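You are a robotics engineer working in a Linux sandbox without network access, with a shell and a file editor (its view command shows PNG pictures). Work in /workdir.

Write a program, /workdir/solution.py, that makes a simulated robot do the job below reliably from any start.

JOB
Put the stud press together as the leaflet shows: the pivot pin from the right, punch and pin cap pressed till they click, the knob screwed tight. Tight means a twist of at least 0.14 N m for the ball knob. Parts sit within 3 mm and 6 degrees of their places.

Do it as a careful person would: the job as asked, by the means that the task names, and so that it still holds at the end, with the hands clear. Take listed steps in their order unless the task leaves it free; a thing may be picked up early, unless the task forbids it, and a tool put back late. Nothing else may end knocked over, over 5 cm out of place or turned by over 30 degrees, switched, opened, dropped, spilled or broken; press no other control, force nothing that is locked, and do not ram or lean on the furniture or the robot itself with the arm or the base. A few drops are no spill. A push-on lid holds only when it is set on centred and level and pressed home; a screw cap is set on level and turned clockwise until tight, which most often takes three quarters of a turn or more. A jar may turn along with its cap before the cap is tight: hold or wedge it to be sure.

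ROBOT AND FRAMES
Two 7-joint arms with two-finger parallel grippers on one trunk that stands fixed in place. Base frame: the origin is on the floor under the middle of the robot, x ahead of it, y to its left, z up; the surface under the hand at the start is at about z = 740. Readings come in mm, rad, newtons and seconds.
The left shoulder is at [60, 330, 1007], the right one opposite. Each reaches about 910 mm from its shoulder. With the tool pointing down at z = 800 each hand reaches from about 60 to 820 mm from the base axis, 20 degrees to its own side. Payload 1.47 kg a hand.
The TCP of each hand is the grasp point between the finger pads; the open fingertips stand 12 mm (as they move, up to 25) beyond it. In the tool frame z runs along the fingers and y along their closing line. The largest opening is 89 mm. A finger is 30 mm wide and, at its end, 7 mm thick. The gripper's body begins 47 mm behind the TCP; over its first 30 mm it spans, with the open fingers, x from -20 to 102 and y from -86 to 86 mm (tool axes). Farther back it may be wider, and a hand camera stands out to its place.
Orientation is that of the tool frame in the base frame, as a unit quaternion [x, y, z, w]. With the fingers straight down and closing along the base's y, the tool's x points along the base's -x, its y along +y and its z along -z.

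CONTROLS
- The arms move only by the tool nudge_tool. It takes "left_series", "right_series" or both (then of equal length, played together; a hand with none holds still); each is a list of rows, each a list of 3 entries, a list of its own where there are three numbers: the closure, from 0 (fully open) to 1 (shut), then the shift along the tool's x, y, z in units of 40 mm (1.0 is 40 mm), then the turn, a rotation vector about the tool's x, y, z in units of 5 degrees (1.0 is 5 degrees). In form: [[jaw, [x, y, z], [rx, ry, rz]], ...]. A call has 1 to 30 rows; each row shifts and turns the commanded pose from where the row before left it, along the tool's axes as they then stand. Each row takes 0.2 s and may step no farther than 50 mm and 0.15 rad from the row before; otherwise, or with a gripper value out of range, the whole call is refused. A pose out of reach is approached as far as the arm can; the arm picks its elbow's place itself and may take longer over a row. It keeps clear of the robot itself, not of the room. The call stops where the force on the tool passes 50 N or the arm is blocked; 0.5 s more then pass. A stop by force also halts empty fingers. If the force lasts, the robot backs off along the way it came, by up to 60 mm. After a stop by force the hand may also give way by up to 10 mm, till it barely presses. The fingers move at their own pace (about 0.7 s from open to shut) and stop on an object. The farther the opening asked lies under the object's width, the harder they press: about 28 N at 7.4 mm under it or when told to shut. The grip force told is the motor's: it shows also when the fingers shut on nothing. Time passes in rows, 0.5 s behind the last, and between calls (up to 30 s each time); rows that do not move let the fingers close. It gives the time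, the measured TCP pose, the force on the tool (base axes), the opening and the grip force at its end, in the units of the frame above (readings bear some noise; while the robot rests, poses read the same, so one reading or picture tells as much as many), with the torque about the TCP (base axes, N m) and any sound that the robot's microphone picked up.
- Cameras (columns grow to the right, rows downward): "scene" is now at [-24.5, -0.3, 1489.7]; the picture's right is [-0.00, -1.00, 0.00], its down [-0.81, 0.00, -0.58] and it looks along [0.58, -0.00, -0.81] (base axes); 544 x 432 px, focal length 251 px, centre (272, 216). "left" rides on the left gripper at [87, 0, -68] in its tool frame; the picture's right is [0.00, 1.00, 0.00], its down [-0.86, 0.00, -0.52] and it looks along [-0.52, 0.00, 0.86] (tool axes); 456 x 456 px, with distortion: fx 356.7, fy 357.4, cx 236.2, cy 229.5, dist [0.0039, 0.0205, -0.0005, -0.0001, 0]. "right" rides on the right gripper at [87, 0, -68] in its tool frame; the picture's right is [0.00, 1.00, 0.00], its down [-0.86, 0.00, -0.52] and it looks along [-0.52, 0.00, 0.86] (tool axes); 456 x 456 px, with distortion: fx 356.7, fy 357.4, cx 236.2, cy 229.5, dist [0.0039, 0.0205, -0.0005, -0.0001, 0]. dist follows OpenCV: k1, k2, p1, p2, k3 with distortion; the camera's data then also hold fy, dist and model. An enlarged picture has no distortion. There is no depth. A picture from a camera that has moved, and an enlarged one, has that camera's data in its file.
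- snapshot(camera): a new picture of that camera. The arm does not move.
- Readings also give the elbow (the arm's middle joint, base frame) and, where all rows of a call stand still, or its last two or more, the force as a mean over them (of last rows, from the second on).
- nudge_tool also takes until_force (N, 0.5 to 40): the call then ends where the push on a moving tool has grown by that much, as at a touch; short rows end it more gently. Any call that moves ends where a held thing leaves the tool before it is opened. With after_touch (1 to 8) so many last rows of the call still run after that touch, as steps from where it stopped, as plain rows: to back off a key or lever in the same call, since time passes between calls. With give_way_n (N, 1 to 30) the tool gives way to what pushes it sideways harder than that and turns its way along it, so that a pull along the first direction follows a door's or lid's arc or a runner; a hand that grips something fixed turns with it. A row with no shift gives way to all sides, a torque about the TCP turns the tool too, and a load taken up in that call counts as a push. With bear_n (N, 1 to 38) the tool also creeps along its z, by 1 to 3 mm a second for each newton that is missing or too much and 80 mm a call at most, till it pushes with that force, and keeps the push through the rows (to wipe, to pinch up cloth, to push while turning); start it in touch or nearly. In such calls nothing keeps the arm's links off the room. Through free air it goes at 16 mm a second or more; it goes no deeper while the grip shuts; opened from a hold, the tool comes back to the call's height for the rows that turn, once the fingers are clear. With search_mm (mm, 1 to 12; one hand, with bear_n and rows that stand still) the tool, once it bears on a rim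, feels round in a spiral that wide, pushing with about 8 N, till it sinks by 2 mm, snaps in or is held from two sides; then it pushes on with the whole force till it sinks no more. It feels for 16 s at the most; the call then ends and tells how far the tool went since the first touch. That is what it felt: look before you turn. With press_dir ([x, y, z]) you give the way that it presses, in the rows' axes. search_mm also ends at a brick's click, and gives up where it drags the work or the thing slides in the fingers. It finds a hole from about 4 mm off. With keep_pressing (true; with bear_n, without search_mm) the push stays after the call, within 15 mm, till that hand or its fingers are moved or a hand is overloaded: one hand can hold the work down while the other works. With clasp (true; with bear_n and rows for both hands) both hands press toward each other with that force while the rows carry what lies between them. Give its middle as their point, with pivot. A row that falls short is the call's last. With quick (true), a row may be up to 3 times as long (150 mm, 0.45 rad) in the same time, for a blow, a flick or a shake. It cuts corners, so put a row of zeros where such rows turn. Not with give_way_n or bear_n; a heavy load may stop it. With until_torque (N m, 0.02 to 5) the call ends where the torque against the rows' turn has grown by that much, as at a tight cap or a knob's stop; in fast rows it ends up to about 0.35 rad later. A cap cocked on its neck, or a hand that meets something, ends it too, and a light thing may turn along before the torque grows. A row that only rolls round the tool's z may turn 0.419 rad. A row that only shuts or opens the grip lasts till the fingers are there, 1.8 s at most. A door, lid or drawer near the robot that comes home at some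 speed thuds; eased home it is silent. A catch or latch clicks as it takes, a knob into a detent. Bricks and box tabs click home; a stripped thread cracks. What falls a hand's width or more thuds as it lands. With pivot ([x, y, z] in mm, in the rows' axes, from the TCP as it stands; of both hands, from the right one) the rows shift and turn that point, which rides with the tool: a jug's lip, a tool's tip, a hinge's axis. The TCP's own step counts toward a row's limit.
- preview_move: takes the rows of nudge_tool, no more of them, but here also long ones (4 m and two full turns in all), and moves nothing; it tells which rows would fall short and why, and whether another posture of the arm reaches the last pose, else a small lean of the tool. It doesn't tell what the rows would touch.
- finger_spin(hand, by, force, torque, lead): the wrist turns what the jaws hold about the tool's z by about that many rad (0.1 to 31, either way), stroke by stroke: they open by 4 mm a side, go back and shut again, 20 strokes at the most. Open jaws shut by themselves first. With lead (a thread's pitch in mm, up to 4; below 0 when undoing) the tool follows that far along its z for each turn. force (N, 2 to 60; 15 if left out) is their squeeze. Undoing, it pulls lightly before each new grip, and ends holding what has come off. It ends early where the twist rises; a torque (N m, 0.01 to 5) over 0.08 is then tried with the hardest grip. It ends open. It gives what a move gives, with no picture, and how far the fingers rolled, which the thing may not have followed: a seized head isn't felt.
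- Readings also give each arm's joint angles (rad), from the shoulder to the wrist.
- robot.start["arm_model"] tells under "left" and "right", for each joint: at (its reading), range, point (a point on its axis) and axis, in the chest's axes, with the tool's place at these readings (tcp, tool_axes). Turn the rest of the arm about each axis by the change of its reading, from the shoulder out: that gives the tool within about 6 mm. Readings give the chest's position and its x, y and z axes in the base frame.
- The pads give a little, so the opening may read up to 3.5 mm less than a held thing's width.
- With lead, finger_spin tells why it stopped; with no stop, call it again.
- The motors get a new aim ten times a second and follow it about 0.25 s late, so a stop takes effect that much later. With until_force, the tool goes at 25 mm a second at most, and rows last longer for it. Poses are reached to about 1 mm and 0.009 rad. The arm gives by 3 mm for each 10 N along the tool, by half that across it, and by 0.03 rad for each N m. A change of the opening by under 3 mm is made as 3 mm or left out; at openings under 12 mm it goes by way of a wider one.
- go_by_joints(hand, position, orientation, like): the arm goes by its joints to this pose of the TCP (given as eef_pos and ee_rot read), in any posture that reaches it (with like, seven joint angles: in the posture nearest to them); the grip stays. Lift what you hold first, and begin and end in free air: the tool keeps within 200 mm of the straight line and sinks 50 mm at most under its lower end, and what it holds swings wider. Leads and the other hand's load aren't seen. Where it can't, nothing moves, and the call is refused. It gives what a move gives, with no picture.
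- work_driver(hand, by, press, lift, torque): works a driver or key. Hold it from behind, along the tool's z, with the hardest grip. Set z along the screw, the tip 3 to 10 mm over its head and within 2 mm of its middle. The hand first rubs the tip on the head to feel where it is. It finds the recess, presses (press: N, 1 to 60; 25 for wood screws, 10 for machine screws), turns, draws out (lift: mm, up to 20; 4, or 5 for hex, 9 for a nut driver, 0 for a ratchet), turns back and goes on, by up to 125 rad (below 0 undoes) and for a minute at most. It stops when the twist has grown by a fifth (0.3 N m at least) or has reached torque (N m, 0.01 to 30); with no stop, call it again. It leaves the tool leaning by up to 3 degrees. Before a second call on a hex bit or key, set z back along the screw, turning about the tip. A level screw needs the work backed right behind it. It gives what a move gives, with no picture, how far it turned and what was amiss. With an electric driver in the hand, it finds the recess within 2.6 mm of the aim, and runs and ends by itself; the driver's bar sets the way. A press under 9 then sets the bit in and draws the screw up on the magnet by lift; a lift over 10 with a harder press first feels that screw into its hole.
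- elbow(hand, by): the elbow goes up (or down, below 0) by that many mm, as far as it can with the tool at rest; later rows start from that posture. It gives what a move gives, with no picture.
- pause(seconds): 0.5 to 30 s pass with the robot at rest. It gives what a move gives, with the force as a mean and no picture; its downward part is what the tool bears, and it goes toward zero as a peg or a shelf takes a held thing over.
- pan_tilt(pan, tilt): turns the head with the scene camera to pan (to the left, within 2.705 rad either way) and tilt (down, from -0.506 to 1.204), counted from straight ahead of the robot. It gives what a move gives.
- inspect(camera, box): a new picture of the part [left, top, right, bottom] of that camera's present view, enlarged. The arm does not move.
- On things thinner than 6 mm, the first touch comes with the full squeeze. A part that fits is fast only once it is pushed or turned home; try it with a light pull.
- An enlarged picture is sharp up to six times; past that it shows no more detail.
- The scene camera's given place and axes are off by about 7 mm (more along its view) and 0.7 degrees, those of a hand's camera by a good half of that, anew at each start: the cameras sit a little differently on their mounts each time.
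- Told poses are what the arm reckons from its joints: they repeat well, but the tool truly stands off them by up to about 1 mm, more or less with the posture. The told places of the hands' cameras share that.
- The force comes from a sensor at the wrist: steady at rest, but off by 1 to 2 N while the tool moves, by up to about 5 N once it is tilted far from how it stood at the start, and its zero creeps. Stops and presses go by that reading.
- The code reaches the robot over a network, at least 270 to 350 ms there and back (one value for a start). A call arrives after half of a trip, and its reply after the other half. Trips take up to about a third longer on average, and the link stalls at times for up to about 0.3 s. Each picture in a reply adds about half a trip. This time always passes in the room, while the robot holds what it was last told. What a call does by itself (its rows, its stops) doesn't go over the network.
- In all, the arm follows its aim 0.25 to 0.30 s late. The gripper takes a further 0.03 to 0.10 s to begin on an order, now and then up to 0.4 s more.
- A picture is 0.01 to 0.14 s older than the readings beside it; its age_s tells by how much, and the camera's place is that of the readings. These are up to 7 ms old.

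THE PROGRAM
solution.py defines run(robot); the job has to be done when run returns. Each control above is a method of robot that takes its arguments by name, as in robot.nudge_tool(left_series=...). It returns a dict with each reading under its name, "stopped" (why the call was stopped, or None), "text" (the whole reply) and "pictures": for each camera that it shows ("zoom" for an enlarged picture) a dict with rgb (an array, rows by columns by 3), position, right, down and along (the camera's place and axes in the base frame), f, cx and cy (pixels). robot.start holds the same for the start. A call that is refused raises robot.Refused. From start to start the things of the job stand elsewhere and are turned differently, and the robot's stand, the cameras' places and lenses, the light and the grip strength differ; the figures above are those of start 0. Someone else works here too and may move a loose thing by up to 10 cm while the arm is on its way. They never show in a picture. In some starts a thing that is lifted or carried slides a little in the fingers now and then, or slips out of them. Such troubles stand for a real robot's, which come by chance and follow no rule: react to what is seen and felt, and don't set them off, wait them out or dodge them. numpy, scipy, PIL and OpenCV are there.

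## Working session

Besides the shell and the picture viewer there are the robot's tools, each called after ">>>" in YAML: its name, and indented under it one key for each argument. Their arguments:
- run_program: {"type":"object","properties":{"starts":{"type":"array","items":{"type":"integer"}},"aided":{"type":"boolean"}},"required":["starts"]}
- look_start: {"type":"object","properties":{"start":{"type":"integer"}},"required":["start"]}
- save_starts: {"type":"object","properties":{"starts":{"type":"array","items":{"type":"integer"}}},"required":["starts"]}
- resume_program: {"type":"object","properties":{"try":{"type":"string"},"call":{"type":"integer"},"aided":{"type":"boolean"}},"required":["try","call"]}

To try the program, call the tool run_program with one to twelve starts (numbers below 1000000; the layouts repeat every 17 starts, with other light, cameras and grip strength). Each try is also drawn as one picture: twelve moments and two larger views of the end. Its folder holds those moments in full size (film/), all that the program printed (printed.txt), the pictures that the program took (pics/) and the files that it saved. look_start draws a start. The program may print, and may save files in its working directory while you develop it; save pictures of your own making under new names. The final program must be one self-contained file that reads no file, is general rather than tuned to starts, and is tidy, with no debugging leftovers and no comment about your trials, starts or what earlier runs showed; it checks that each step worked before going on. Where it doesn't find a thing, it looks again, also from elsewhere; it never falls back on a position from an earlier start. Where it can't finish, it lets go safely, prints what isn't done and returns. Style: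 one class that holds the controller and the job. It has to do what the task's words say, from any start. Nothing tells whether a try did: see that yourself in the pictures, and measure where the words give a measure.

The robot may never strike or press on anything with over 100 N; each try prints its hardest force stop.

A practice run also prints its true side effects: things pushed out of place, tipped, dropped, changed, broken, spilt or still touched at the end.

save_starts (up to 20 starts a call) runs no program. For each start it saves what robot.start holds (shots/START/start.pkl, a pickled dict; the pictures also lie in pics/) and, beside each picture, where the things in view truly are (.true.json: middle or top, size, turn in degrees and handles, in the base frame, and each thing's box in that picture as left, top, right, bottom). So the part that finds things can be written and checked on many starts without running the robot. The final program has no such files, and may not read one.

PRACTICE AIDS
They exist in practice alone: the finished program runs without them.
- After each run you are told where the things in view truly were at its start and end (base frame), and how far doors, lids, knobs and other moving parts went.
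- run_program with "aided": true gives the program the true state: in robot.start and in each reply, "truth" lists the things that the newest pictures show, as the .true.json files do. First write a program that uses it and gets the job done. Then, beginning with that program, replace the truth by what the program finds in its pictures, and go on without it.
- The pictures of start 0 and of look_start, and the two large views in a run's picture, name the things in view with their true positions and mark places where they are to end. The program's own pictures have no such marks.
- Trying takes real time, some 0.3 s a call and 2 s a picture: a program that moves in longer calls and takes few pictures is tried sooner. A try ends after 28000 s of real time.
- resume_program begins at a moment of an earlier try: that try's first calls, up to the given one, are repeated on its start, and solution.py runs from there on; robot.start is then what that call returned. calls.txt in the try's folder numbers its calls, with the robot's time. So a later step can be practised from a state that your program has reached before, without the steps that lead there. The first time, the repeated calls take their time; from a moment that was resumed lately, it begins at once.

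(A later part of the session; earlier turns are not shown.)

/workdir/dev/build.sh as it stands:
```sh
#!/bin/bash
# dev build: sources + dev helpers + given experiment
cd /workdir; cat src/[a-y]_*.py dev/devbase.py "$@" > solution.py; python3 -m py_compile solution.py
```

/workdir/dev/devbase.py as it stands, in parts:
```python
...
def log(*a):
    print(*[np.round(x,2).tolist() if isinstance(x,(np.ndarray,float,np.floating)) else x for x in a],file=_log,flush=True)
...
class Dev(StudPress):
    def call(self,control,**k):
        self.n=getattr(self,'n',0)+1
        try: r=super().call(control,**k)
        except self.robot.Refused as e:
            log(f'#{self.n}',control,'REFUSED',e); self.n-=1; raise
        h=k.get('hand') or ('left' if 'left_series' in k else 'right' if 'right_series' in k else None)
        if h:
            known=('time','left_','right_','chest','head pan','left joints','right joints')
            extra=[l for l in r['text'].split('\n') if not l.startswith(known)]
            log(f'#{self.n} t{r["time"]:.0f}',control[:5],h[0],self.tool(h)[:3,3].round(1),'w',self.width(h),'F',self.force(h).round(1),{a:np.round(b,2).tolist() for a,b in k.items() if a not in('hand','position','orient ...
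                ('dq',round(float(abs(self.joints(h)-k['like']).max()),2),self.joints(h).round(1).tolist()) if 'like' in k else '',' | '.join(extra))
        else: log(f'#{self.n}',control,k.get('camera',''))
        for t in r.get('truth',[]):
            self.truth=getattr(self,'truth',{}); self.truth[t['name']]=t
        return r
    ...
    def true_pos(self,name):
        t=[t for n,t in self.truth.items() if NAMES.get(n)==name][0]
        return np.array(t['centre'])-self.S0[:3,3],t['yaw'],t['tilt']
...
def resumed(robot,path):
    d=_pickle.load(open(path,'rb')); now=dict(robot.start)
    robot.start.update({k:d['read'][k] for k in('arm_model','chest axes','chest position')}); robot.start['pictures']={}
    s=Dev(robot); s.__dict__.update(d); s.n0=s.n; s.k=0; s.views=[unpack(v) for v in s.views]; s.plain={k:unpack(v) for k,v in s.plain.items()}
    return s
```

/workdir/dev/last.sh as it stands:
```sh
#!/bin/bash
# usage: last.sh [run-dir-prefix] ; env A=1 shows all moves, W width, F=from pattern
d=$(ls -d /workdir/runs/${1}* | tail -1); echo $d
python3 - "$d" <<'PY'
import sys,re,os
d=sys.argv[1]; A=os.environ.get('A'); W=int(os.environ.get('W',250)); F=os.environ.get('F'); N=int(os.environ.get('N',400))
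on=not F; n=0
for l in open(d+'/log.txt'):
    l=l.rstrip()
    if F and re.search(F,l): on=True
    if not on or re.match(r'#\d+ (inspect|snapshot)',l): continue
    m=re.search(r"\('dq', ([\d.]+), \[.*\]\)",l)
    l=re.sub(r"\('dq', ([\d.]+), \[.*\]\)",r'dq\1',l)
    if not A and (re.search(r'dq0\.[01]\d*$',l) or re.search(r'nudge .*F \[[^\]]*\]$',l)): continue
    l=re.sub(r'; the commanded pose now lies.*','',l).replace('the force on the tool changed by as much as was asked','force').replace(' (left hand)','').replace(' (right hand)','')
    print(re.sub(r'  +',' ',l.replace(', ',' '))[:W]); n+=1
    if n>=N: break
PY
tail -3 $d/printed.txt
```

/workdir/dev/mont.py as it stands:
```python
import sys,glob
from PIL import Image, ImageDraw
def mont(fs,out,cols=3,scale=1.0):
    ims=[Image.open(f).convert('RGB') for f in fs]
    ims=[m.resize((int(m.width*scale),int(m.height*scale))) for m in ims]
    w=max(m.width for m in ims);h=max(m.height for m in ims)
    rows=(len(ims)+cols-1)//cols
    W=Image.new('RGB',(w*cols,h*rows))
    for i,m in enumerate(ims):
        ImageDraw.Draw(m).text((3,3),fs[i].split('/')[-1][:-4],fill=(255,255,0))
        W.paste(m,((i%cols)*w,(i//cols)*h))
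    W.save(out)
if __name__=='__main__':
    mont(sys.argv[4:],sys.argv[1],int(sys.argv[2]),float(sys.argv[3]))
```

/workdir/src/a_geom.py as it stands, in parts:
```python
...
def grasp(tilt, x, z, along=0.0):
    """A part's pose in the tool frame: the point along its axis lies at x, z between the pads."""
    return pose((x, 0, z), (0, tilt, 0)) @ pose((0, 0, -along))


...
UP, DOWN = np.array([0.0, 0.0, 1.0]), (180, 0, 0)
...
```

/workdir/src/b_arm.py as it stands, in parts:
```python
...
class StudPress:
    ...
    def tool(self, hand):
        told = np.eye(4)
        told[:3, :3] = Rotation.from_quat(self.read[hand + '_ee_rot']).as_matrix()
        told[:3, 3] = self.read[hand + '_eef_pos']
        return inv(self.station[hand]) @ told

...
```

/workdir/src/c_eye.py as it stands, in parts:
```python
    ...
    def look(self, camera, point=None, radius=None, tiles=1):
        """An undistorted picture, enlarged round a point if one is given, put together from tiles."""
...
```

```bash
cd /workdir; cat /tmp/kin.txt
```

```text
0 die:l:3 FAIL spring: no hand can take the spring 31 4
1 die:l:3 spring:r:3 ram:rl:5 punch:rlrl:10 lever:l:3 pin:r:2 FAIL cap: no hand can take the cap 185 26
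2 die:r:3 spring:l:3 ram:lr:5 punch:lrlr:9 FAIL lever: no hand can take the lever 151 22
3 die:l:2 spring:l:3 ram:lr:4 FAIL punch: no hand can take the punch 85 11
4 die:r:3 spring:l:4 ram:lr:6 punch:rlrl:10 lever:l:2 pin:r:2 cap:l:3 knob:l:3 239 33
5 die:r:3 spring:l:3 ram:rl:5 punch:rlrl:9 FAIL lever: no hand can take the lever 141 20
6 die:l:3 spring:l:3 ram:lr:5 FAIL punch: no hand can take the punch 84 12
7 die:l:3 spring:l:3 ram:lr:5 FAIL punch: no hand can take the punch 84 11
8 die:l:3 spring:l:4 ram:rl:6 punch:rlrl:13 lever:l:4 pin:r:2 cap:l:5 knob:r:5 236 43
9 die:r:4 spring:r:5 ram:rl:7 punch:rlrl:15 lever:l:5 pin:r:3 cap:l:6 knob:r:5 236 50
10 die:l:4 spring:l:3 ram:rl:5 punch:lrlr:9 lever:l:2 pin:r:1 cap:l:3 knob:l:2 234 30
11 die:l:3 spring:l:3 ram:lr:6 FAIL punch: no hand can take the punch 95 14
12 die:l:3 spring:l:3 FAIL ram: no hand can take the ram 50 7
13 FAIL die: no hand can take the die 4 1
14 die:l:3 spring:l:4 ram:rl:6 FAIL punch: no hand can take the punch 91 13
15 die:l:3 spring:l:4 ram:rl:5 punch:lrlr:9 FAIL lever: no free way for the left arm 146 31
```

```bash
cd /workdir && F='=====.*spring' W=190 dev/last.sh 031_start10 | grep -v "go_by.*dq0.[01]" | cut -c1-190; grep ===== runs/031_start1*/log.txt
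```

```text
/workdir/runs/031_start10
===== spring 295
 M10 spring l at [30.1 177.7 -0.1] ax [-0.0 -0.0 -1.0] d [-0.7 0.9 0.0] 0.0 r-f 0.1 ev [-0.09] sh [0.06] ('true' [84.0 203.0 13.0] 0)
Trying again: the spring is no longer where it was.
#94 t183 nudge l [30.6 177.3 132.7] w 58.4 F [0.3 0.1 0.1] {'until_force': 12}
#96 t187 nudge r [-131.3 -431.6 417.9] w 88.8 F [0.1 -0.0 -0.1] {'until_force': 12}
 M11 spring at [0.0 0.0 0.0] ax [0.0 0.0 1.0] d [0.0 0.0 0.0] 0.0 r-f 0.0 ev [0.0] sh ('true' [84.0 203.0 13.0] 0)
 M12 spring sllrr at [84.5 203.8 0.4] ax [0.005 0.054 -0.999] d [0.0 0.0 0.0] 0.0 r-f 0.0 ev [0.07 0.22 0.45 -0.0 -0.0] sh ('true' [84.0 203.0 13.0] 0)
 M13 spring l at [83.6 202.7 -0.1] ax [-0.003 -0.004 -1.0] d [-0.8 -0.4 -0.0] 0.3 r-f 0.2 ev [0.59] sh [0.71] ('true' [84.0 203.0 13.0] 0)
#142 t270 nudge l [83.8 202.7 31.5] w 46.4 F [0.1 0.4 0.0] {'until_force': 7}
 M14 spring srl at [-1.0 1.4 189.6] ax [0.019 -0.018 -1.0] d [-1.3 1.3 0.7] 1.6 r-f 0.3 ev [0.05 0.25 0.45] sh [0.82 0.71 0.65] ('true' [-1.0 2.0 202.0] 0)
 M15 spring srl at [0.3 0.4 169.2] ax [-0.004 -0.003 -1.0] d [-0.7 0.4 0.2] 0.6 r-f 0.3 ev [0.07 0.24 0.21] sh [0.82 0.71 0.62] ('true' [0.0 0.0 182.0] 1)
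#159 t297 nudge l [2.6 -2.4 189.6] w 25.6 F [-0.8 0.7 3.9] {'until_force': 6}
 M16 spring srl at [0.0 -1.2 159.2] ax [-0.024 -0.042 -0.999] d [0.3 -0.7 0.7] 2.8 r-f 0.2 ev [0.08 0.23 0.16] sh [0.82 0.57 0.52] ('true' [1.0 -1.0 171.0] 0)
CHECKPOINT spring 164
===== ram 469
 M17 ram r at [-86.4 105.1 10.0] ax [0.002 -0.001 1.0] d [-1.5 0.3 0.0] 0.1 r-f 0.3 ev [0.3] sh [0.91] ('true' [-85.0 105.0 48.0] 0)
#176 t330 nudge r [-86.2 104.7 95.9] w 38.8 F [0.8 -0.4 -0.1] {'until_force': 7}
 M18 ram lr at [-33.0 85.1 289.0] ax [0.051 -0.999 0.004] d [-0.8 -0.8 -0.4] 2.9 r-f 0.3 ev [0.12 0.29] sh [0.54 0.74] ('true' [-31.0 48.0 289.0] 90)
#187 t351 nudge l [-33.8 110.3 289.1] w 47.6 F [-0.2 -0.1 0.2] {'until_force': 7}
 M19 ram srl at [0.2 1.6 296.3] ax [0.092 -0.007 -0.996] d [4.1 1.2 -0.2] 5.5 r-f 0.5 ev [0.11 0.23 0.21] sh [0.91 0.81 0.76] ('true' [3.0 1.0 258.0] 175)
 M20 ram srl at [0.2 0.3 276.5] ax [-0.005 -0.002 -1.0] d [0.1 0.1 0.4] 0.1 r-f 0.5 ev [0.13 0.31 0.24] sh [0.71 0.92 0.83] ('true' [-1.0 0.0 238.0] 179)
#204 t378 nudge l [2.0 -2.1 296.1] w 28.0 F [-0.0 0.1 -2.3] {'until_force': 6} stopped in row 4: force
#205 t385 nudge l [3.5 -2.7 270.0] w 28.0 F [-0.2 0.2 -2.1] {'bear_n': 6 'search_mm': 3 'press_dir': [0.1 0.01 1.0]} the left tool went since the first touch: [1.2 -0.7 -25.8] | stopped in r
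#206 t386 nudge l [3.6 -2.9 270.0] w 28.0 F [-0.3 0.1 -2.3] {'until_force': 3.0} stopped in row 2: force
#207 t404 nudge l [5.9 -1.6 268.9] w 27.6 F [1.0 -0.0 3.5] {'bear_n': 6 'search_mm': 3 'press_dir': [0.09 0.01 1.0]} the left tool went since the first touch: [1.6 1.5 -1.0]
#208 t405 nudge l [5.5 -1.7 268.9] w 27.6 F [-0.3 -0.4 -0.9] {'until_force': 3.0} stopped in row 2: force
#209 t422 nudge l [3.6 -3.2 268.2] w 27.6 F [1.4 0.4 3.7] {'bear_n': 6 'search_mm': 3 'press_dir': [0.09 0.01 1.0]} the left tool went since the first touch: [-1.7 -1.6 -0.8]
#210 t424 nudge l [2.9 -3.2 268.3] w 27.6 F [0.3 0.1 -1.3] {'until_force': 3.0} stopped in row 2: force
Trying again: the ram doesn't go in.
#212 t428 nudge r [-1.1 -184.5 284.8] w 42.4 F [0.9 -0.2 0.1] {'until_force': 12}
 M21 ram srl at [1.2 0.2 297.6] ax [-0.111 0.011 -0.994] d [-5.1 0.8 1.2] 6.5 r-f 0.4 ev [0.13 0.27 0.29] sh [0.87 0.78 0.92] ('true' [-3.0 0.0 260.0] 174)
 M22 ram srl at [-0.1 -0.7 277.8] ax [0.001 -0.005 -1.0] d [0.1 -0.4 1.1] 0.2 r-f 0.8 ev [0.12 0.3 0.29] sh [0.78 0.85 0.9] ('true' [0.0 -1.0 239.0] 180)
#228 t454 nudge l [0.4 -1.0 294.7] w 27.2 F [0.2 0.1 -0.9] {'until_force': 6} stopped in row 4: force
#229 t458 nudge l [-0.2 0.5 287.5] w 27.2 F [0.3 -0.3 -1.4] {'bear_n': 6 'search_mm': 3 'press_dir': [-0.02 -0.0 1.0]} the left tool went since the first touch: [-0.3 1.8 -6.9] | stopped in 
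#230 t459 nudge l [0.2 0.7 287.5] w 27.2 F [0.2 -0.3 -1.4] {'until_force': 3.0} stopped in row 2: force
#231 t476 nudge l [3.3 1.5 283.4] w 27.2 F [-1.0 0.2 3.9] {'bear_n': 6 'search_mm': 3 'press_dir': [-0.02 0.0 1.0]} the left tool went since the first touch: [2.9 0.6 -3.7]
#232 t478 nudge l [3.6 1.2 283.6] w 27.2 F [0.6 0.0 -0.5] {'until_force': 3.0} stopped in row 2: force
#233 t495 nudge l [5.6 1.6 280.6] w 27.6 F [1.0 0.8 4.6] {'bear_n': 6 'search_mm': 3 'press_dir': [-0.02 0.0 1.0]} the left tool went since the first touch: [2.1 0.1 -3.0]
#234 t497 nudge l [5.1 1.4 280.8] w 27.2 F [1.0 -0.9 0.1] {'until_force': 3.0} stopped in row 3: force
Trying again: the ram doesn't go in.
#236 t501 nudge r [1.1 -183.4 283.2] w 54.4 F [0.6 -0.3 0.2] {'until_force': 12}
Trying again: no room to fit the ram.
#241 t510 nudge r [-131.2 -431.2 418.6] w 66.4 F [0.1 -0.2 0.5] {'until_force': 12}
Trying again: no room to fit the ram.
#245 t518 nudge r [-131.5 -431.2 417.9] w 78.4 F [0.7 -0.2 0.4] {'until_force': 12}
  File "solution.py", line 1419, in attempt
    raise RuntimeError('gave up')
RuntimeError: gave up
runs/031_start10/log.txt:===== die 203
runs/031_start10/log.txt:===== spring 295
runs/031_start10/log.txt:===== ram 469
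runs/031_start16/log.txt:===== die 204
runs/031_start16/log.txt:===== spring 296
runs/031_start16/log.txt:===== ram 396
runs/031_start16/log.txt:===== punch 514
```

```bash
cd /workdir && A=1 F='M1[3-9] punch srl' W=190 dev/last.sh 031_start16 | grep -v "go_by.*dq0.[01]"; grep -c REFUSED runs/031*/log.txt
```

```text
/workdir/runs/031_start16
  File "solution.py", line 1322, in fit_punch
    raise RuntimeError("the punch doesn't click")
RuntimeError: the punch doesn't click
runs/031_start10/log.txt:0
runs/031_start16/log.txt:2
```

```bash
cd /workdir && A=1 F='M[0-9]* punch srl' W=190 dev/last.sh 031_start16 ; grep "^#\(15[0-9]\|16[0-4]\|19[89]\|20[0-5]\) .*nudge" runs/031_start10/log.txt | cut -c1-420; ls runs/031_start10/*.jpg | wc -l; python3 dev/mont.py /tmp/m.png 1 0.8 runs/031_start10/M1[56]*.jpg runs/031_start10/M2[02]*.jpg
```

```text
/workdir/runs/031_start16
 M22 punch srl at [-26.4 -14.3 102.0] ax [0.008 0.008 1.0] d [-0.5 0.8 0.3] 0.6 r-f 0.6 ev [-0.05 0.3 0.17] sh [0.0 0.79 0.78] ('true' [-26.0 -14.0 100.0] 179)
#220 t415 nudge l [-40.5 -25.0 83.3] w 17.2 F [1.1 0.6 -2.0]
#221 t416 nudge r [61.8 -136.8 168.3] w 48.0 F [-0.4 0.6 -0.1]
#222 t418 go_by r [96.2 -197.5 225.3] w 48.0 F [-0.3 0.5 -0.3] dq0.01
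#223 t420 go_by r [-0.4 -0.2 354.4] w 48.0 F [0.0 0.6 -0.4] dq0.06
#224 t421 go_by r [-0.4 -0.3 264.6] w 48.0 F [0.2 0.4 -0.0] dq0.07
#225 t422 nudge r [-0.3 0.1 244.2] w 48.0 F [-0.5 0.6 0.2]
#226 t425 nudge r [0.3 -0.0 210.1] w 48.0 F [-0.3 0.4 0.3] {'until_force': 7}
#227 t426 nudge r [0.2 -0.3 210.1] w 27.6 F [-0.7 -0.6 0.7]
#228 t428 nudge r [-0.2 -0.6 229.3] w 27.6 F [-0.4 0.5 -2.1]
#229 t430 nudge l [-14.4 -9.4 83.7] w 17.2 F [1.1 1.1 -2.3] {'until_force': 6}
#230 t432 nudge r [0.4 -0.6 213.5] w 27.6 F [-0.4 0.4 -1.8] {'until_force': 5} stopped in row 7: force
#231 t434 nudge l [-15.9 -9.6 83.4] w 17.2 F [2.2 -0.6 -11.4]
#232 t435 nudge l [-14.8 -9.3 82.7] w 17.2 F [1.2 -0.2 -2.0]
#233 t436 nudge l [-16.1 -9.0 83.1] w 17.2 F [3.1 -0.9 -13.9]
#234 t438 nudge l [-14.5 -8.9 85.2] w 17.2 F [1.2 0.7 -2.3]
#235 t439 nudge r [0.0 0.0 229.5] w 27.2 F [0.1 1.2 -2.9]
#236 t441 nudge l [-40.7 -25.3 84.0] w 17.2 F [1.2 1.0 -2.3]
#237 t444 nudge r [0.7 0.2 209.3] w 27.2 F [1.2 1.3 -1.6] {'until_force': 4}
#238 t445 nudge r [-0.2 -0.2 209.4] w 38.8 F [-0.3 0.5 0.4]
#239 t447 nudge r [0.4 -0.1 260.2] w 38.8 F [-0.4 0.6 0.2]
  File "solution.py", line 1322, in fit_punch
    raise RuntimeError("the punch doesn't click")
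RuntimeError: the punch doesn't click
#154 t291 nudge l [2.6, -1.6, 200.2] w 25.6 F [0.3, 0.2, 0.1]   
#158 t295 nudge l [2.4, -1.6, 200.2] w 25.6 F [0.3, 0.1, 0.1]   
#159 t297 nudge l [2.6, -2.4, 189.6] w 25.6 F [-0.8, 0.7, 3.9] {'until_force': 6}  
#160 t299 nudge l [2.6, -2.4, 189.6] w 37.6 F [-0.0, 0.1, 0.1]   
#161 t301 nudge l [2.7, -3.3, 239.7] w 37.6 F [0.1, -0.1, -0.0]   
#199 t372 nudge l [2.1, -1.6, 301.9] w 28.0 F [-0.1, 0.0, -2.3]   
#203 t377 nudge l [2.1, -1.6, 302.2] w 28.0 F [-0.0, 0.1, -2.3]   
#204 t378 nudge l [2.0, -2.1, 296.1] w 28.0 F [-0.0, 0.1, -2.3] {'until_force': 6}  stopped in row 4 (left hand): the force on the tool changed by as much as was asked; the commanded pose now lies on the row's line, as far along as the tool got
#205 t385 nudge l [3.5, -2.7, 270.0] w 28.0 F [-0.2, 0.2, -2.1] {'bear_n': 6, 'search_mm': 3, 'press_dir': [0.1, 0.01, 1.0]}  the left tool went since the first touch: [1.2, -0.7, -25.8] | stopped in row 2 (left hand): it sank and bears again, or is held from two sides; the commanded pose is now the measured one
21
```

View /tmp/m.png

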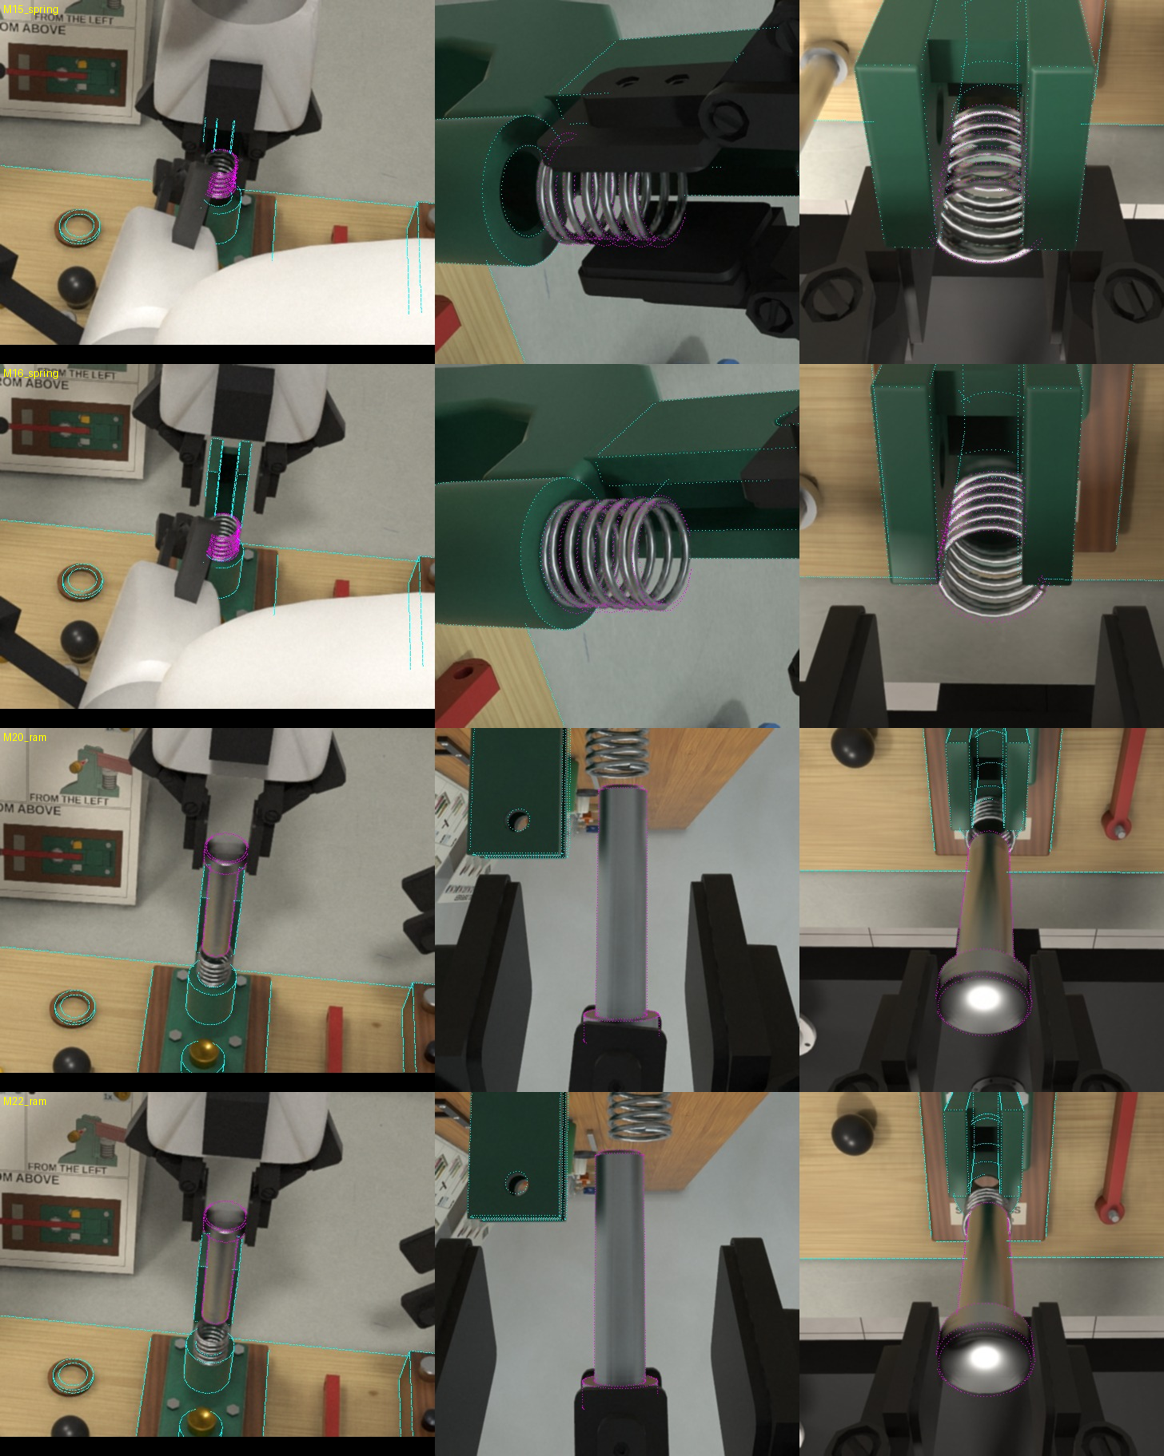

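```bash
cd /workdir && python3 - <<'PY'
p='dev/devbase.py'; s=open(p).read()
s=s.replace("""        h=k.get('hand') or ('left' if 'left_series' in k else 'right' if 'right_series' in k else None)
        if h:
""","""        hs=[k['hand']] if 'hand' in k else [h for h in self.hands if h+'_series' in k]
        for h in hs:
""")
s=s.replace("        else: log(f'#{self.n}',control,k.get('camera',''))","        if not hs: log(f'#{self.n}',control,k.get('camera',''))")
open(p,'w').write(s)
PY
cat > dev/e13.py <<'EOF'
def run(robot):
    s=resumed(robot,'/workdir/runs/031_start16/s_ram.pkl'); s.n=230
    s.read.update({k:v for k,v in robot.start.items() if k!='pictures'}); s.jaw={'left':1.0,'right':1.0}; s.aim={}
    s.held={'left':('punch',grasp(90,18.7,17.5)),'right':('ram',grasp(0,0,25.5))}; s.parts.pop('punch'); s.parts.pop('ram')
    def both(l,r,n=1):
        s.call('nudge_tool',**{h+'_series':[[1.0,(UP*d@s.tool(h)[:3,:3]/40/n).tolist(),[0,0,0]]]*n for h,d in (('left',l),('right',r))})
        log('   grip',s.read['left_gripper_force'],s.read['right_gripper_force'],'T',s.read['left_ft_torque'],s.read['right_ft_torque'])
    def see():
        s.look('left',(0,0,98),25); s.call('snapshot',camera='scene'); log('   TRUE',s.true_pos('punch'),s.true_pos('ram'))
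    both(0,0); see()
    both(0,-7); see()
    both(6,-5); see()
    if not s.clicks: both(-4,0); both(16,-4); see()
EOF
dev/build.sh dev/e13.py
```

```text
(no output)
```

>>> resume_program:
  try: "031_start16"
  call: 230
  aided: true

```text
start 16: the program ran to its end; ended at 441 s after 13 calls; force stops 0; side effects: press ram is still touched; press punch is still touched; picture: runs/032_start16/film.png
truly, at the start (base frame, mm): cup die middle [400.0, -185.0, 791.0], turned -90.0 degrees; return spring middle [333.0, 228.0, 762.0], turned -100.0 degrees; press ram middle [484.0, 196.0, 797.0], turned 158.0 degrees; press lever middle [426.0, -105.0, 765.0], turned -90.0 degrees; pivot pin middle [510.0, -185.0, 777.0], turned 90.0 degrees; stud punch middle [455.0, -185.0, 792.0], turned -90.0 degrees; pin cap middle [396.0, 224.0, 756.0], turned -143.0 degrees; ball knob middle [406.0, 158.0, 768.0], turned -155.0 degrees; press frame middle [430.0, 10.0, 857.0], turned -90.0 degrees; press board middle [425.0, 10.0, 765.0], turned -90.0 degrees; folded teal t-shirt middle [435.0, 386.0, 770.0], turned -89.0 degrees; folded teal t-shirt middle [441.0, 391.0, 750.0], turned -91.0 degrees; yellow t-shirt middle [360.0, -377.0, 766.0], its own corners (two of the hem, then the upper outer ends) [[416.0, -332.0, 760.0], [413.0, -364.0, 745.0], [357.0, -349.0, 745.0], [414.0, -481.0, 745.0]], the middle of its top edge [326.0, -393.0, 748.0], 23% lying open; stud press leaflet middle [697.0, 270.0, 873.0], turned -88.0 degrees
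truly, at the end (base frame, mm): cup die middle [420.0, 12.0, 801.0], turned -59.0 degrees; return spring middle [420.0, 13.0, 920.0], turned 154.0 degrees; press ram middle [420.0, 12.0, 909.0], turned -56.0 degrees; press lever middle [427.0, -105.0, 765.0], turned -90.0 degrees; pivot pin middle [510.0, -185.0, 777.0], turned 90.0 degrees; stud punch middle [420.0, 12.0, 858.0], turned 87.0 degrees; pin cap middle [396.0, 224.0, 756.0], turned -143.0 degrees; ball knob middle [406.0, 158.0, 768.0], turned -155.0 degrees; press frame middle [430.0, 12.0, 857.0], turned -91.0 degrees; press board middle [425.0, 10.0, 765.0], turned -90.0 degrees; yellow t-shirt middle [360.0, -377.0, 766.0], its own corners (two of the hem, then the upper outer ends) [[416.0, -332.0, 760.0], [413.0, -364.0, 745.0], [357.0, -349.0, 745.0], [414.0, -481.0, 745.0]], the middle of its top edge [326.0, -393.0, 748.0], 23% lying open; stud press leaflet middle [697.0, 270.0, 873.0], turned -88.0 degrees; folded teal t-shirt middle [435.0, 386.0, 770.0], turned -89.0 degrees; folded teal t-shirt middle [441.0, 391.0, 750.0], turned -91.0 degrees; shirt tray middle [470.0, -385.0, 760.0], turned -90.0 degrees; red t-shirt middle [585.0, -378.0, 767.0], its own corners (two of the hem, then the upper outer ends) [[674.0, -358.0, 746.0], [604.0, -299.0, 759.0], [530.0, -290.0, 755.0], [620.0, -479.0, 745.0]], the middle of its top edge [478.0, -345.0, 758.0], 24% lying open
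truly, parts that move: brown mailer left inner wall turns from 90 (shut) to 0 (open) degrees: 0 at the start, 0 to 0 on the way, 0 at the end
```

```bash
cd /workdir; A=1 dev/last.sh; d=$(ls -d runs/* | tail -1); python3 dev/mont.py /tmp/m.png 4 0.7 $d/pics/*zoom.png
```

```text
/workdir/runs/032_start16
#231 t432 nudge l [-14.8 -9.8 82.9] w 17.2 F [1.2 1.0 -2.3]
#231 t432 nudge r [0.2 -0.2 213.4] w 27.6 F [-0.4 0.6 -0.8]
 grip 24.7 24.6 T [0.14 -0.31 -0.02] [-0.06 -0.03 -0.01]
 TRUE (array([ 0. 0. 99.]) 87.0 180) (array([ 0. 0. 150.]) -54.0 180)
#234 t434 nudge l [-15.5 -9.9 80.7] w 17.2 F [0.8 0.6 -4.9]
#234 t434 nudge r [0.6 -0.3 211.0] w 27.6 F [-2.4 -2.0 6.4]
 grip 25.0 24.7 T [0.06 -0.18 0.0] [-0.17 0.02 0.0]
 TRUE (array([ 0. 0. 97.]) 87.0 180) (array([ 0. 0. 148.]) -54.0 179)
#237 t436 nudge l [-15.5 -10.2 85.3] w 17.2 F [0.5 0.3 -14.6]
#237 t436 nudge r [0.9 0.1 211.5] w 27.6 F [-6.0 -5.6 16.5]
 grip 24.6 25.4 T [-0.01 -0.04 -0.02] [-0.27 0.09 0.02]
 TRUE (array([ 0. 0. 97.]) 87.0 179) (array([ 0. 1. 148.]) -55.0 179)
#240 t439 nudge l [-14.9 -10.6 85.0] w 17.2 F [-1.5 1.9 -9.1]
#240 t439 nudge r [1.0 0.5 211.1] w 27.6 F [-4.8 -4.0 15.5]
 grip 25.0 25.0 T [0.01 -0.17 0.02] [-0.28 0.0 0.02]
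#241 t440 nudge l [-15.3 -8.5 96.6] w 17.2 F [1.4 3.6 -17.3]
#241 t440 nudge r [3.3 2.0 209.2] w 27.2 F [-1.0 -1.9 19.1]
 grip 24.3 24.9 T [-0.21 0.16 0.18] [-0.35 -0.02 0.02]
 TRUE (array([ 0. 2. 109.]) 87.0 179) (array([ 0. 2. 160.]) -56.0 179)
```

View /tmp/m.png

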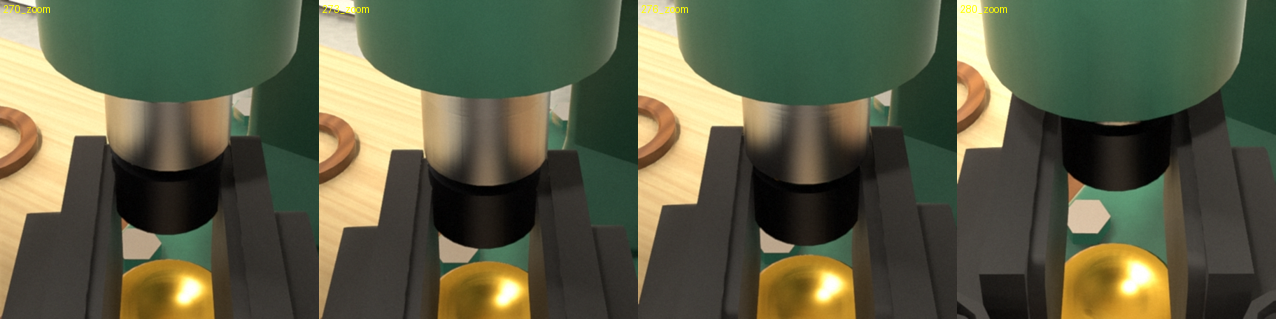

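```bash
cd /workdir && cat > dev/e13.py <<'EOF'
def run(robot):
    s=resumed(robot,'/workdir/runs/031_start16/s_ram.pkl'); s.n=230
    s.read.update({k:v for k,v in robot.start.items() if k!='pictures'}); s.jaw={'left':1.0,'right':1.0}; s.aim={}
    s.held={'left':('punch',grasp(90,18.7,17.5)),'right':('ram',grasp(0,0,25.5))}; s.parts.pop('punch'); s.parts.pop('ram')
    def both(*rows,**k):
        s.call('nudge_tool',**{h+'_series':[[s.jaw[h],(UP*r[i]@s.tool(h)[:3,:3]/40).tolist(),[0,0,0]] for r in rows] for i,h in enumerate(s.hands)},**k)
        log('   grip',s.read['left_gripper_force'],s.read['right_gripper_force'],s.clicks)
    def see():
        s.look('left',(0,0,98),25); s.call('snapshot',camera='scene'); log('   TRUE',s.true_pos('punch'),s.true_pos('ram'))
    s.jaw['left']=1-12.6/89; both((0,0),(0,0),(0,0)); both((0,7)); see()
    both((0,-30),(0,20)); see()
    both((0,4)); see()
    both((0,4)); both((0,4)); both((0,4)); see()
EOF
dev/build.sh dev/e13.py
```

```text
(no output)
```

>>> resume_program:
  try: "031_start16"
  call: 230
  aided: true

```text
start 16: the program ran to its end; ended at 444 s after 15 calls; force stops 0; side effects: press ram is still touched; press punch is still touched; picture: runs/033_start16/film.png
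truly, at the start (base frame, mm): cup die middle [400.0, -185.0, 791.0], turned -90.0 degrees; return spring middle [333.0, 228.0, 762.0], turned -100.0 degrees; press ram middle [484.0, 196.0, 797.0], turned 158.0 degrees; press lever middle [426.0, -105.0, 765.0], turned -90.0 degrees; pivot pin middle [510.0, -185.0, 777.0], turned 90.0 degrees; stud punch middle [455.0, -185.0, 792.0], turned -90.0 degrees; pin cap middle [396.0, 224.0, 756.0], turned -143.0 degrees; ball knob middle [406.0, 158.0, 768.0], turned -155.0 degrees; press frame middle [430.0, 10.0, 857.0], turned -90.0 degrees; press board middle [425.0, 10.0, 765.0], turned -90.0 degrees; folded teal t-shirt middle [435.0, 386.0, 770.0], turned -89.0 degrees; folded teal t-shirt middle [441.0, 391.0, 750.0], turned -91.0 degrees; yellow t-shirt middle [360.0, -377.0, 766.0], its own corners (two of the hem, then the upper outer ends) [[416.0, -332.0, 760.0], [413.0, -364.0, 745.0], [357.0, -349.0, 745.0], [414.0, -481.0, 745.0]], the middle of its top edge [326.0, -393.0, 748.0], 23% lying open; stud press leaflet middle [697.0, 270.0, 873.0], turned -88.0 degrees
truly, at the end (base frame, mm): cup die middle [420.0, 10.0, 801.0], turned -58.0 degrees; return spring middle [420.0, 11.0, 920.0], turned 155.0 degrees; press ram middle [420.0, 10.0, 914.0], turned -56.0 degrees; press lever middle [427.0, -105.0, 765.0], turned -90.0 degrees; pivot pin middle [510.0, -185.0, 777.0], turned 90.0 degrees; stud punch middle [420.0, 10.0, 847.0], turned 87.0 degrees; ball knob middle [406.0, 158.0, 768.0], turned -155.0 degrees; press frame middle [430.0, 10.0, 857.0], turned -90.0 degrees; press board middle [425.0, 10.0, 765.0], turned -90.0 degrees; yellow t-shirt middle [360.0, -377.0, 766.0], its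 own corners (two of the hem, then the upper outer ends) [[416.0, -332.0, 760.0], [413.0, -364.0, 745.0], [357.0, -349.0, 745.0], [414.0, -481.0, 745.0]], the middle of its top edge [326.0, -393.0, 748.0], 23% lying open; stud press leaflet middle [697.0, 270.0, 873.0], turned -88.0 degrees; folded teal t-shirt middle [435.0, 386.0, 770.0], turned -89.0 degrees; shirt tray middle [470.0, -385.0, 760.0], turned -90.0 degrees; folded teal t-shirt middle [441.0, 391.0, 750.0], turned -91.0 degrees; red t-shirt middle [585.0, -378.0, 767.0], its own corners (two of the hem, then the upper outer ends) [[674.0, -358.0, 746.0], [604.0, -299.0, 759.0], [530.0, -290.0, 755.0], [620.0, -479.0, 745.0]], the middle of its top edge [478.0, -345.0, 758.0], 24% lying open
```

```bash
cd /workdir; A=1 dev/last.sh; d=$(ls -d runs/* | tail -1); python3 dev/mont.py /tmp/m.png 4 0.6 $d/pics/*zoom.png; A=1 dev/last.sh 030 | tail -8
```

```text
/workdir/runs/033_start16
#231 t432 nudge l [-14.7 -9.9 82.8] w 17.2 F [1.0 0.9 -2.2]
#231 t432 nudge r [0.2 -0.2 213.3] w 27.6 F [-0.5 0.5 -1.3]
 grip 12.9 24.6 0
#232 t434 nudge l [-14.6 -9.9 83.0] w 17.2 F [1.0 0.9 -2.2]
#232 t434 nudge r [0.0 -0.4 220.8] w 27.6 F [-0.4 0.8 -2.4]
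 grip 12.8 25.0 0
 TRUE (array([ 0. 0. 99.]) 87.0 180) (array([ 0. 0. 157.]) -54.0 180)
#235 t436 nudge l [-14.6 -10.0 83.6] w 17.2 F [0.2 0.7 -2.1]
#235 t436 nudge r [0.6 -0.3 210.4] w 27.6 F [0.7 0.4 -2.0]
 grip 12.9 24.7 0
 TRUE (array([ 0. 0. 98.]) 87.0 180) (array([ 0. 0. 149.]) -55.0 179)
#238 t438 nudge l [-14.7 -9.9 82.9] w 17.2 F [1.1 0.5 -2.1]
#238 t438 nudge r [0.3 -0.0 214.0] w 27.6 F [0.2 0.6 -2.4]
 grip 12.8 25.1 0
 TRUE (array([ 0. 0. 98.]) 87.0 180) (array([ 0. 0. 153.]) -56.0 179)
#241 t440 nudge l [-14.7 -9.7 82.9] w 17.2 F [0.9 1.0 -2.1]
#241 t440 nudge r [0.5 -0.4 218.8] w 27.6 F [-0.3 0.5 -2.1]
 grip 13.6 24.9 0
#242 t441 nudge l [-14.7 -9.8 82.9] w 17.2 F [1.1 1.0 -1.9]
#242 t441 nudge r [0.5 -0.5 222.6] w 27.6 F [-0.3 0.6 -2.2]
 grip 12.7 25.0 0
#243 t442 nudge l [-14.7 -9.8 82.9] w 17.2 F [1.1 0.9 -2.0]
#243 t442 nudge r [0.2 -0.8 226.5] w 27.6 F [-0.3 0.9 -2.5]
 grip 12.5 25.1 0
 TRUE (array([ 0. 0. 98.]) 87.0 180) (array([ 0. 0. 165.]) -56.0 179)
#39 t56 nudge r [-85.2 105.0 120.8] w 26.4 F [0.4 0.1 0.2]
#40 t57 nudge r [-85.0 105.0 125.1] w 26.4 F [0.0 0.1 -0.1]
#41 t58 nudge r [-84.9 105.3 125.4] w 17.2 F [0.3 0.4 0.1]
#42 t60 nudge r [-84.9 105.3 125.4] w 17.2 F [0.2 -0.1 0.1]
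grip 59.5 [-84.9 105.3 125.4] [0.2 -0.1 0.1] 16.4 0
#43 t61 nudge r [-83.1 107.0 119.0] w 17.2 F [-1.1 -2.6 14.8] heard: snap
push 5.6 0 16 60.6 [-83.1 107.0 119.0] [-1.1 -2.6 14.8] 16.6 1
#44 t62 nudge r [-85.0 105.6 121.7] w 17.2 F [0.2 0.0 0.1]
```

```bash
cd /workdir && python3 - <<'PY'
s=open('dev/e13.py').read()
a=s.index("    s.jaw['left']=1-12.6")
s=s[:a]+"""    s.jaw['left']=1-11.2/89; both((0,0),(0,0),(0,0)); both((0,7))
    both((0,-30)); both((0,20)); see()
    if not s.clicks:
        s.jaw['left']=1.0; both((0,0),(0,0),(0,0)); both((0,10)); both((0,-48)); both((0,38)); see()
    both((0,4)); both((0,4)); both((0,4)); see()
"""
open('dev/e13.py','w').write(s)
PY
dev/build.sh dev/e13.py
```

```text
(no output)
```

>>> resume_program:
  try: "031_start16"
  call: 230
  aided: true

```text
start 16: the program ran to its end; ended at 449 s after 17 calls; force stops 0; side effects: press ram is still touched; press punch is still touched; picture: runs/034_start16/film.png
truly, at the start (base frame, mm): cup die middle [400.0, -185.0, 791.0], turned -90.0 degrees; return spring middle [333.0, 228.0, 762.0], turned -100.0 degrees; press ram middle [484.0, 196.0, 797.0], turned 158.0 degrees; press lever middle [426.0, -105.0, 765.0], turned -90.0 degrees; pivot pin middle [510.0, -185.0, 777.0], turned 90.0 degrees; stud punch middle [455.0, -185.0, 792.0], turned -90.0 degrees; pin cap middle [396.0, 224.0, 756.0], turned -143.0 degrees; ball knob middle [406.0, 158.0, 768.0], turned -155.0 degrees; press frame middle [430.0, 10.0, 857.0], turned -90.0 degrees; press board middle [425.0, 10.0, 765.0], turned -90.0 degrees; folded teal t-shirt middle [435.0, 386.0, 770.0], turned -89.0 degrees; folded teal t-shirt middle [441.0, 391.0, 750.0], turned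 -91.0 degrees; yellow t-shirt middle [360.0, -377.0, 766.0], its own corners (two of the hem, then the upper outer ends) [[416.0, -332.0, 760.0], [413.0, -364.0, 745.0], [357.0, -349.0, 745.0], [414.0, -481.0, 745.0]], the middle of its top edge [326.0, -393.0, 748.0], 23% lying open; stud press leaflet middle [697.0, 270.0, 873.0], turned -88.0 degrees
truly, at the end (base frame, mm): cup die middle [419.0, 9.0, 801.0], turned -57.0 degrees; return spring middle [419.0, 9.0, 920.0], turned 157.0 degrees; press ram middle [419.0, 9.0, 904.0], turned -56.0 degrees; press lever middle [427.0, -105.0, 765.0], turned -90.0 degrees; pivot pin middle [510.0, -185.0, 777.0], turned 90.0 degrees; stud punch middle [420.0, 8.0, 854.0], turned 87.0 degrees; ball knob middle [406.0, 158.0, 768.0], turned -155.0 degrees; press frame middle [429.0, 9.0, 857.0], turned -89.0 degrees; press board middle [425.0, 10.0, 765.0], turned -90.0 degrees; yellow t-shirt middle [360.0, -377.0, 766.0], its own corners (two of the hem, then the upper outer ends) [[416.0, -332.0, 760.0], [413.0, -364.0, 745.0], [357.0, -349.0, 745.0], [414.0, -481.0, 745.0]], the middle of its top edge [326.0, -393.0, 748.0], 23% lying open; stud press leaflet middle [697.0, 270.0, 873.0], turned -88.0 degrees; folded teal t-shirt middle [435.0, 386.0, 770.0], turned -89.0 degrees; shirt tray middle [470.0, -385.0, 760.0], turned -90.0 degrees; folded teal t-shirt middle [441.0, 391.0, 750.0], turned -91.0 degrees; red t-shirt middle [585.0, -378.0, 767.0], its own corners (two of the hem, then the upper outer ends) [[674.0, -358.0, 746.0], [604.0, -299.0, 759.0], [530.0, -290.0, 755.0], [620.0, -479.0, 745.0]], the middle of its top edge [478.0, -345.0, 758.0], 24% lying open
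```

```bash
cd /workdir; A=1 dev/last.sh; d=$(ls -d runs/* | tail -1); python3 dev/mont.py /tmp/m.png 4 0.6 $d/pics/*zoom.png
```

```text
/workdir/runs/034_start16
#231 t432 nudge l [-14.7 -9.9 82.8] w 17.2 F [1.2 0.9 -2.3]
#231 t432 nudge r [0.2 -0.2 213.3] w 27.6 F [-0.4 0.5 -1.4]
 grip 15.2 24.6 0
#232 t434 nudge l [-14.7 -9.9 83.0] w 17.2 F [1.1 0.9 -2.1]
#232 t434 nudge r [0.1 -0.3 220.2] w 27.6 F [-0.3 0.7 -2.3]
 grip 15.1 25.0 0
#233 t435 nudge l [-15.5 -9.8 80.5] w 17.2 F [1.1 0.7 -5.2]
#233 t435 nudge r [2.2 -0.3 202.1] w 27.2 F [-3.5 -5.3 18.5]
 grip 14.7 25.0 0
#234 t436 nudge l [-14.4 -10.0 82.2] w 17.2 F [2.5 0.5 -1.6]
#234 t436 nudge r [1.0 -0.8 207.6] w 27.2 F [3.1 1.6 -6.1]
 grip 15.1 24.8 0
 TRUE (array([ 0. 0. 97.]) 87.0 180) (array([ 0. 0. 153.]) -56.0 179)
#237 t439 nudge l [-14.6 -10.1 82.2] w 17.2 F [3.7 0.7 -1.6]
#237 t439 nudge r [0.9 -0.8 207.9] w 27.2 F [2.6 1.4 -5.6]
 grip 25.3 24.9 0
#238 t441 nudge l [-14.2 -10.2 83.1] w 17.2 F [1.0 1.0 -1.9]
#238 t441 nudge r [0.4 -0.5 220.8] w 27.2 F [-0.5 0.2 -2.3]
 grip 25.1 25.0 0
#239 t442 nudge l [-14.8 -9.8 82.7] w 17.2 F [0.3 3.0 -2.3] heard: snap
#239 t442 nudge r [4.0 -0.3 184.0] w 26.8 F [-0.8 -5.0 17.8] heard: snap
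 grip 24.7 24.7 1
#240 t443 nudge l [-14.7 -11.6 88.9] w 17.2 F [-4.1 1.3 10.1]
#240 t443 nudge r [-1.3 -2.3 200.4] w 27.2 F [-0.2 -1.7 -17.8]
 grip 25.3 25.0 1
 TRUE (array([ -1. -2. 104.]) 87.0 179) (array([ -1. -1. 154.]) -56.0 179)
#243 t445 nudge l [-14.7 -11.7 89.2] w 17.2 F [-4.0 1.7 10.6]
#243 t445 nudge r [-0.8 -1.4 206.7] w 27.2 F [-0.8 -3.0 -17.9]
 grip 24.9 25.0 1
#244 t446 nudge l [-14.8 -11.9 89.6] w 17.2 F [-4.2 1.8 11.7]
#244 t446 nudge r [-0.8 -1.4 211.0] w 27.2 F [-0.9 -1.8 -19.1]
 grip 24.9 24.8 1
#245 t448 nudge l [-14.7 -11.8 89.6] w 17.2 F [-3.7 1.6 11.5]
#245 t448 nudge r [-0.8 -1.5 215.5] w 27.2 F [0.0 -1.4 -20.2]
 grip 24.7 24.8 1
 TRUE (array([ 0. -2. 105.]) 87.0 179) (array([ -1. -1. 155.]) -56.0 179)
```

```bash
cd /workdir && python3 - <<'PY'
s=open('dev/e13.py').read()
a=s.index("    s.jaw['left']=1-11.2")
s=s[:a]+"""    s.jaw['left']=1-9.6/89; both((0,0),(0,0),(0,0))
    both((26,-20),(-23,15)); see()
    if not s.clicks:
        s.jaw['left']=1.0; both((0,0),(0,0),(0,0)); both((-3,5)); both((26,-20),(-23,15)); see()
    both((-2,2)); both((-2,2)); see()
"""
open('dev/e13.py','w').write(s)
PY
dev/build.sh dev/e13.py
```

```text
(no output)
```

>>> resume_program:
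  try: "031_start16"
  call: 230
  aided: true

```text
start 16: the program ran to its end; ended at 443 s after 13 calls; force stops 0; side effects: press ram is still touched; press punch is still touched; picture: runs/035_start16/film.png
truly, at the start (base frame, mm): cup die middle [400.0, -185.0, 791.0], turned -90.0 degrees; return spring middle [333.0, 228.0, 762.0], turned -100.0 degrees; press ram middle [484.0, 196.0, 797.0], turned 158.0 degrees; press lever middle [426.0, -105.0, 765.0], turned -90.0 degrees; pivot pin middle [510.0, -185.0, 777.0], turned 90.0 degrees; stud punch middle [455.0, -185.0, 792.0], turned -90.0 degrees; pin cap middle [396.0, 224.0, 756.0], turned -143.0 degrees; ball knob middle [406.0, 158.0, 768.0], turned -155.0 degrees; press frame middle [430.0, 10.0, 857.0], turned -90.0 degrees; press board middle [425.0, 10.0, 765.0], turned -90.0 degrees; folded teal t-shirt middle [435.0, 386.0, 770.0], turned -89.0 degrees; folded teal t-shirt middle [441.0, 391.0, 750.0], turned -91.0 degrees; yellow t-shirt middle [360.0, -377.0, 766.0], its own corners (two of the hem, then the upper outer ends) [[416.0, -332.0, 760.0], [413.0, -364.0, 745.0], [357.0, -349.0, 745.0], [414.0, -481.0, 745.0]], the middle of its top edge [326.0, -393.0, 748.0], 23% lying open; stud press leaflet middle [697.0, 270.0, 873.0], turned -88.0 degrees
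truly, at the end (base frame, mm): cup die middle [420.0, 11.0, 801.0], turned -59.0 degrees; return spring middle [420.0, 12.0, 920.0], turned 154.0 degrees; press ram middle [419.0, 11.0, 912.0], turned -56.0 degrees; press lever middle [427.0, -105.0, 765.0], turned -90.0 degrees; pivot pin middle [510.0, -185.0, 777.0], turned 90.0 degrees; stud punch middle [421.0, 10.0, 843.0], turned 87.0 degrees; ball knob middle [406.0, 158.0, 768.0], turned -155.0 degrees; press frame middle [429.0, 11.0, 857.0], turned -91.0 degrees; press board middle [425.0, 10.0, 765.0], turned -90.0 degrees; yellow t-shirt middle [360.0, -377.0, 766.0], its own corners (two of the hem, then the upper outer ends) [[416.0, -332.0, 760.0], [413.0, -364.0, 745.0], [357.0, -349.0, 745.0], [414.0, -481.0, 745.0]], the middle of its top edge [326.0, -393.0, 748.0], 23% lying open; stud press leaflet middle [697.0, 270.0, 873.0], turned -88.0 degrees; folded teal t-shirt middle [435.0, 386.0, 770.0], turned -89.0 degrees; shirt tray middle [470.0, -385.0, 760.0], turned -90.0 degrees; folded teal t-shirt middle [441.0, 391.0, 750.0], turned -91.0 degrees; red t-shirt middle [585.0, -378.0, 767.0], its own corners (two of the hem, then the upper outer ends) [[674.0, -358.0, 746.0], [604.0, -299.0, 759.0], [530.0, -290.0, 755.0], [620.0, -479.0, 745.0]], the middle of its top edge [478.0, -345.0, 758.0], 24% lying open
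```

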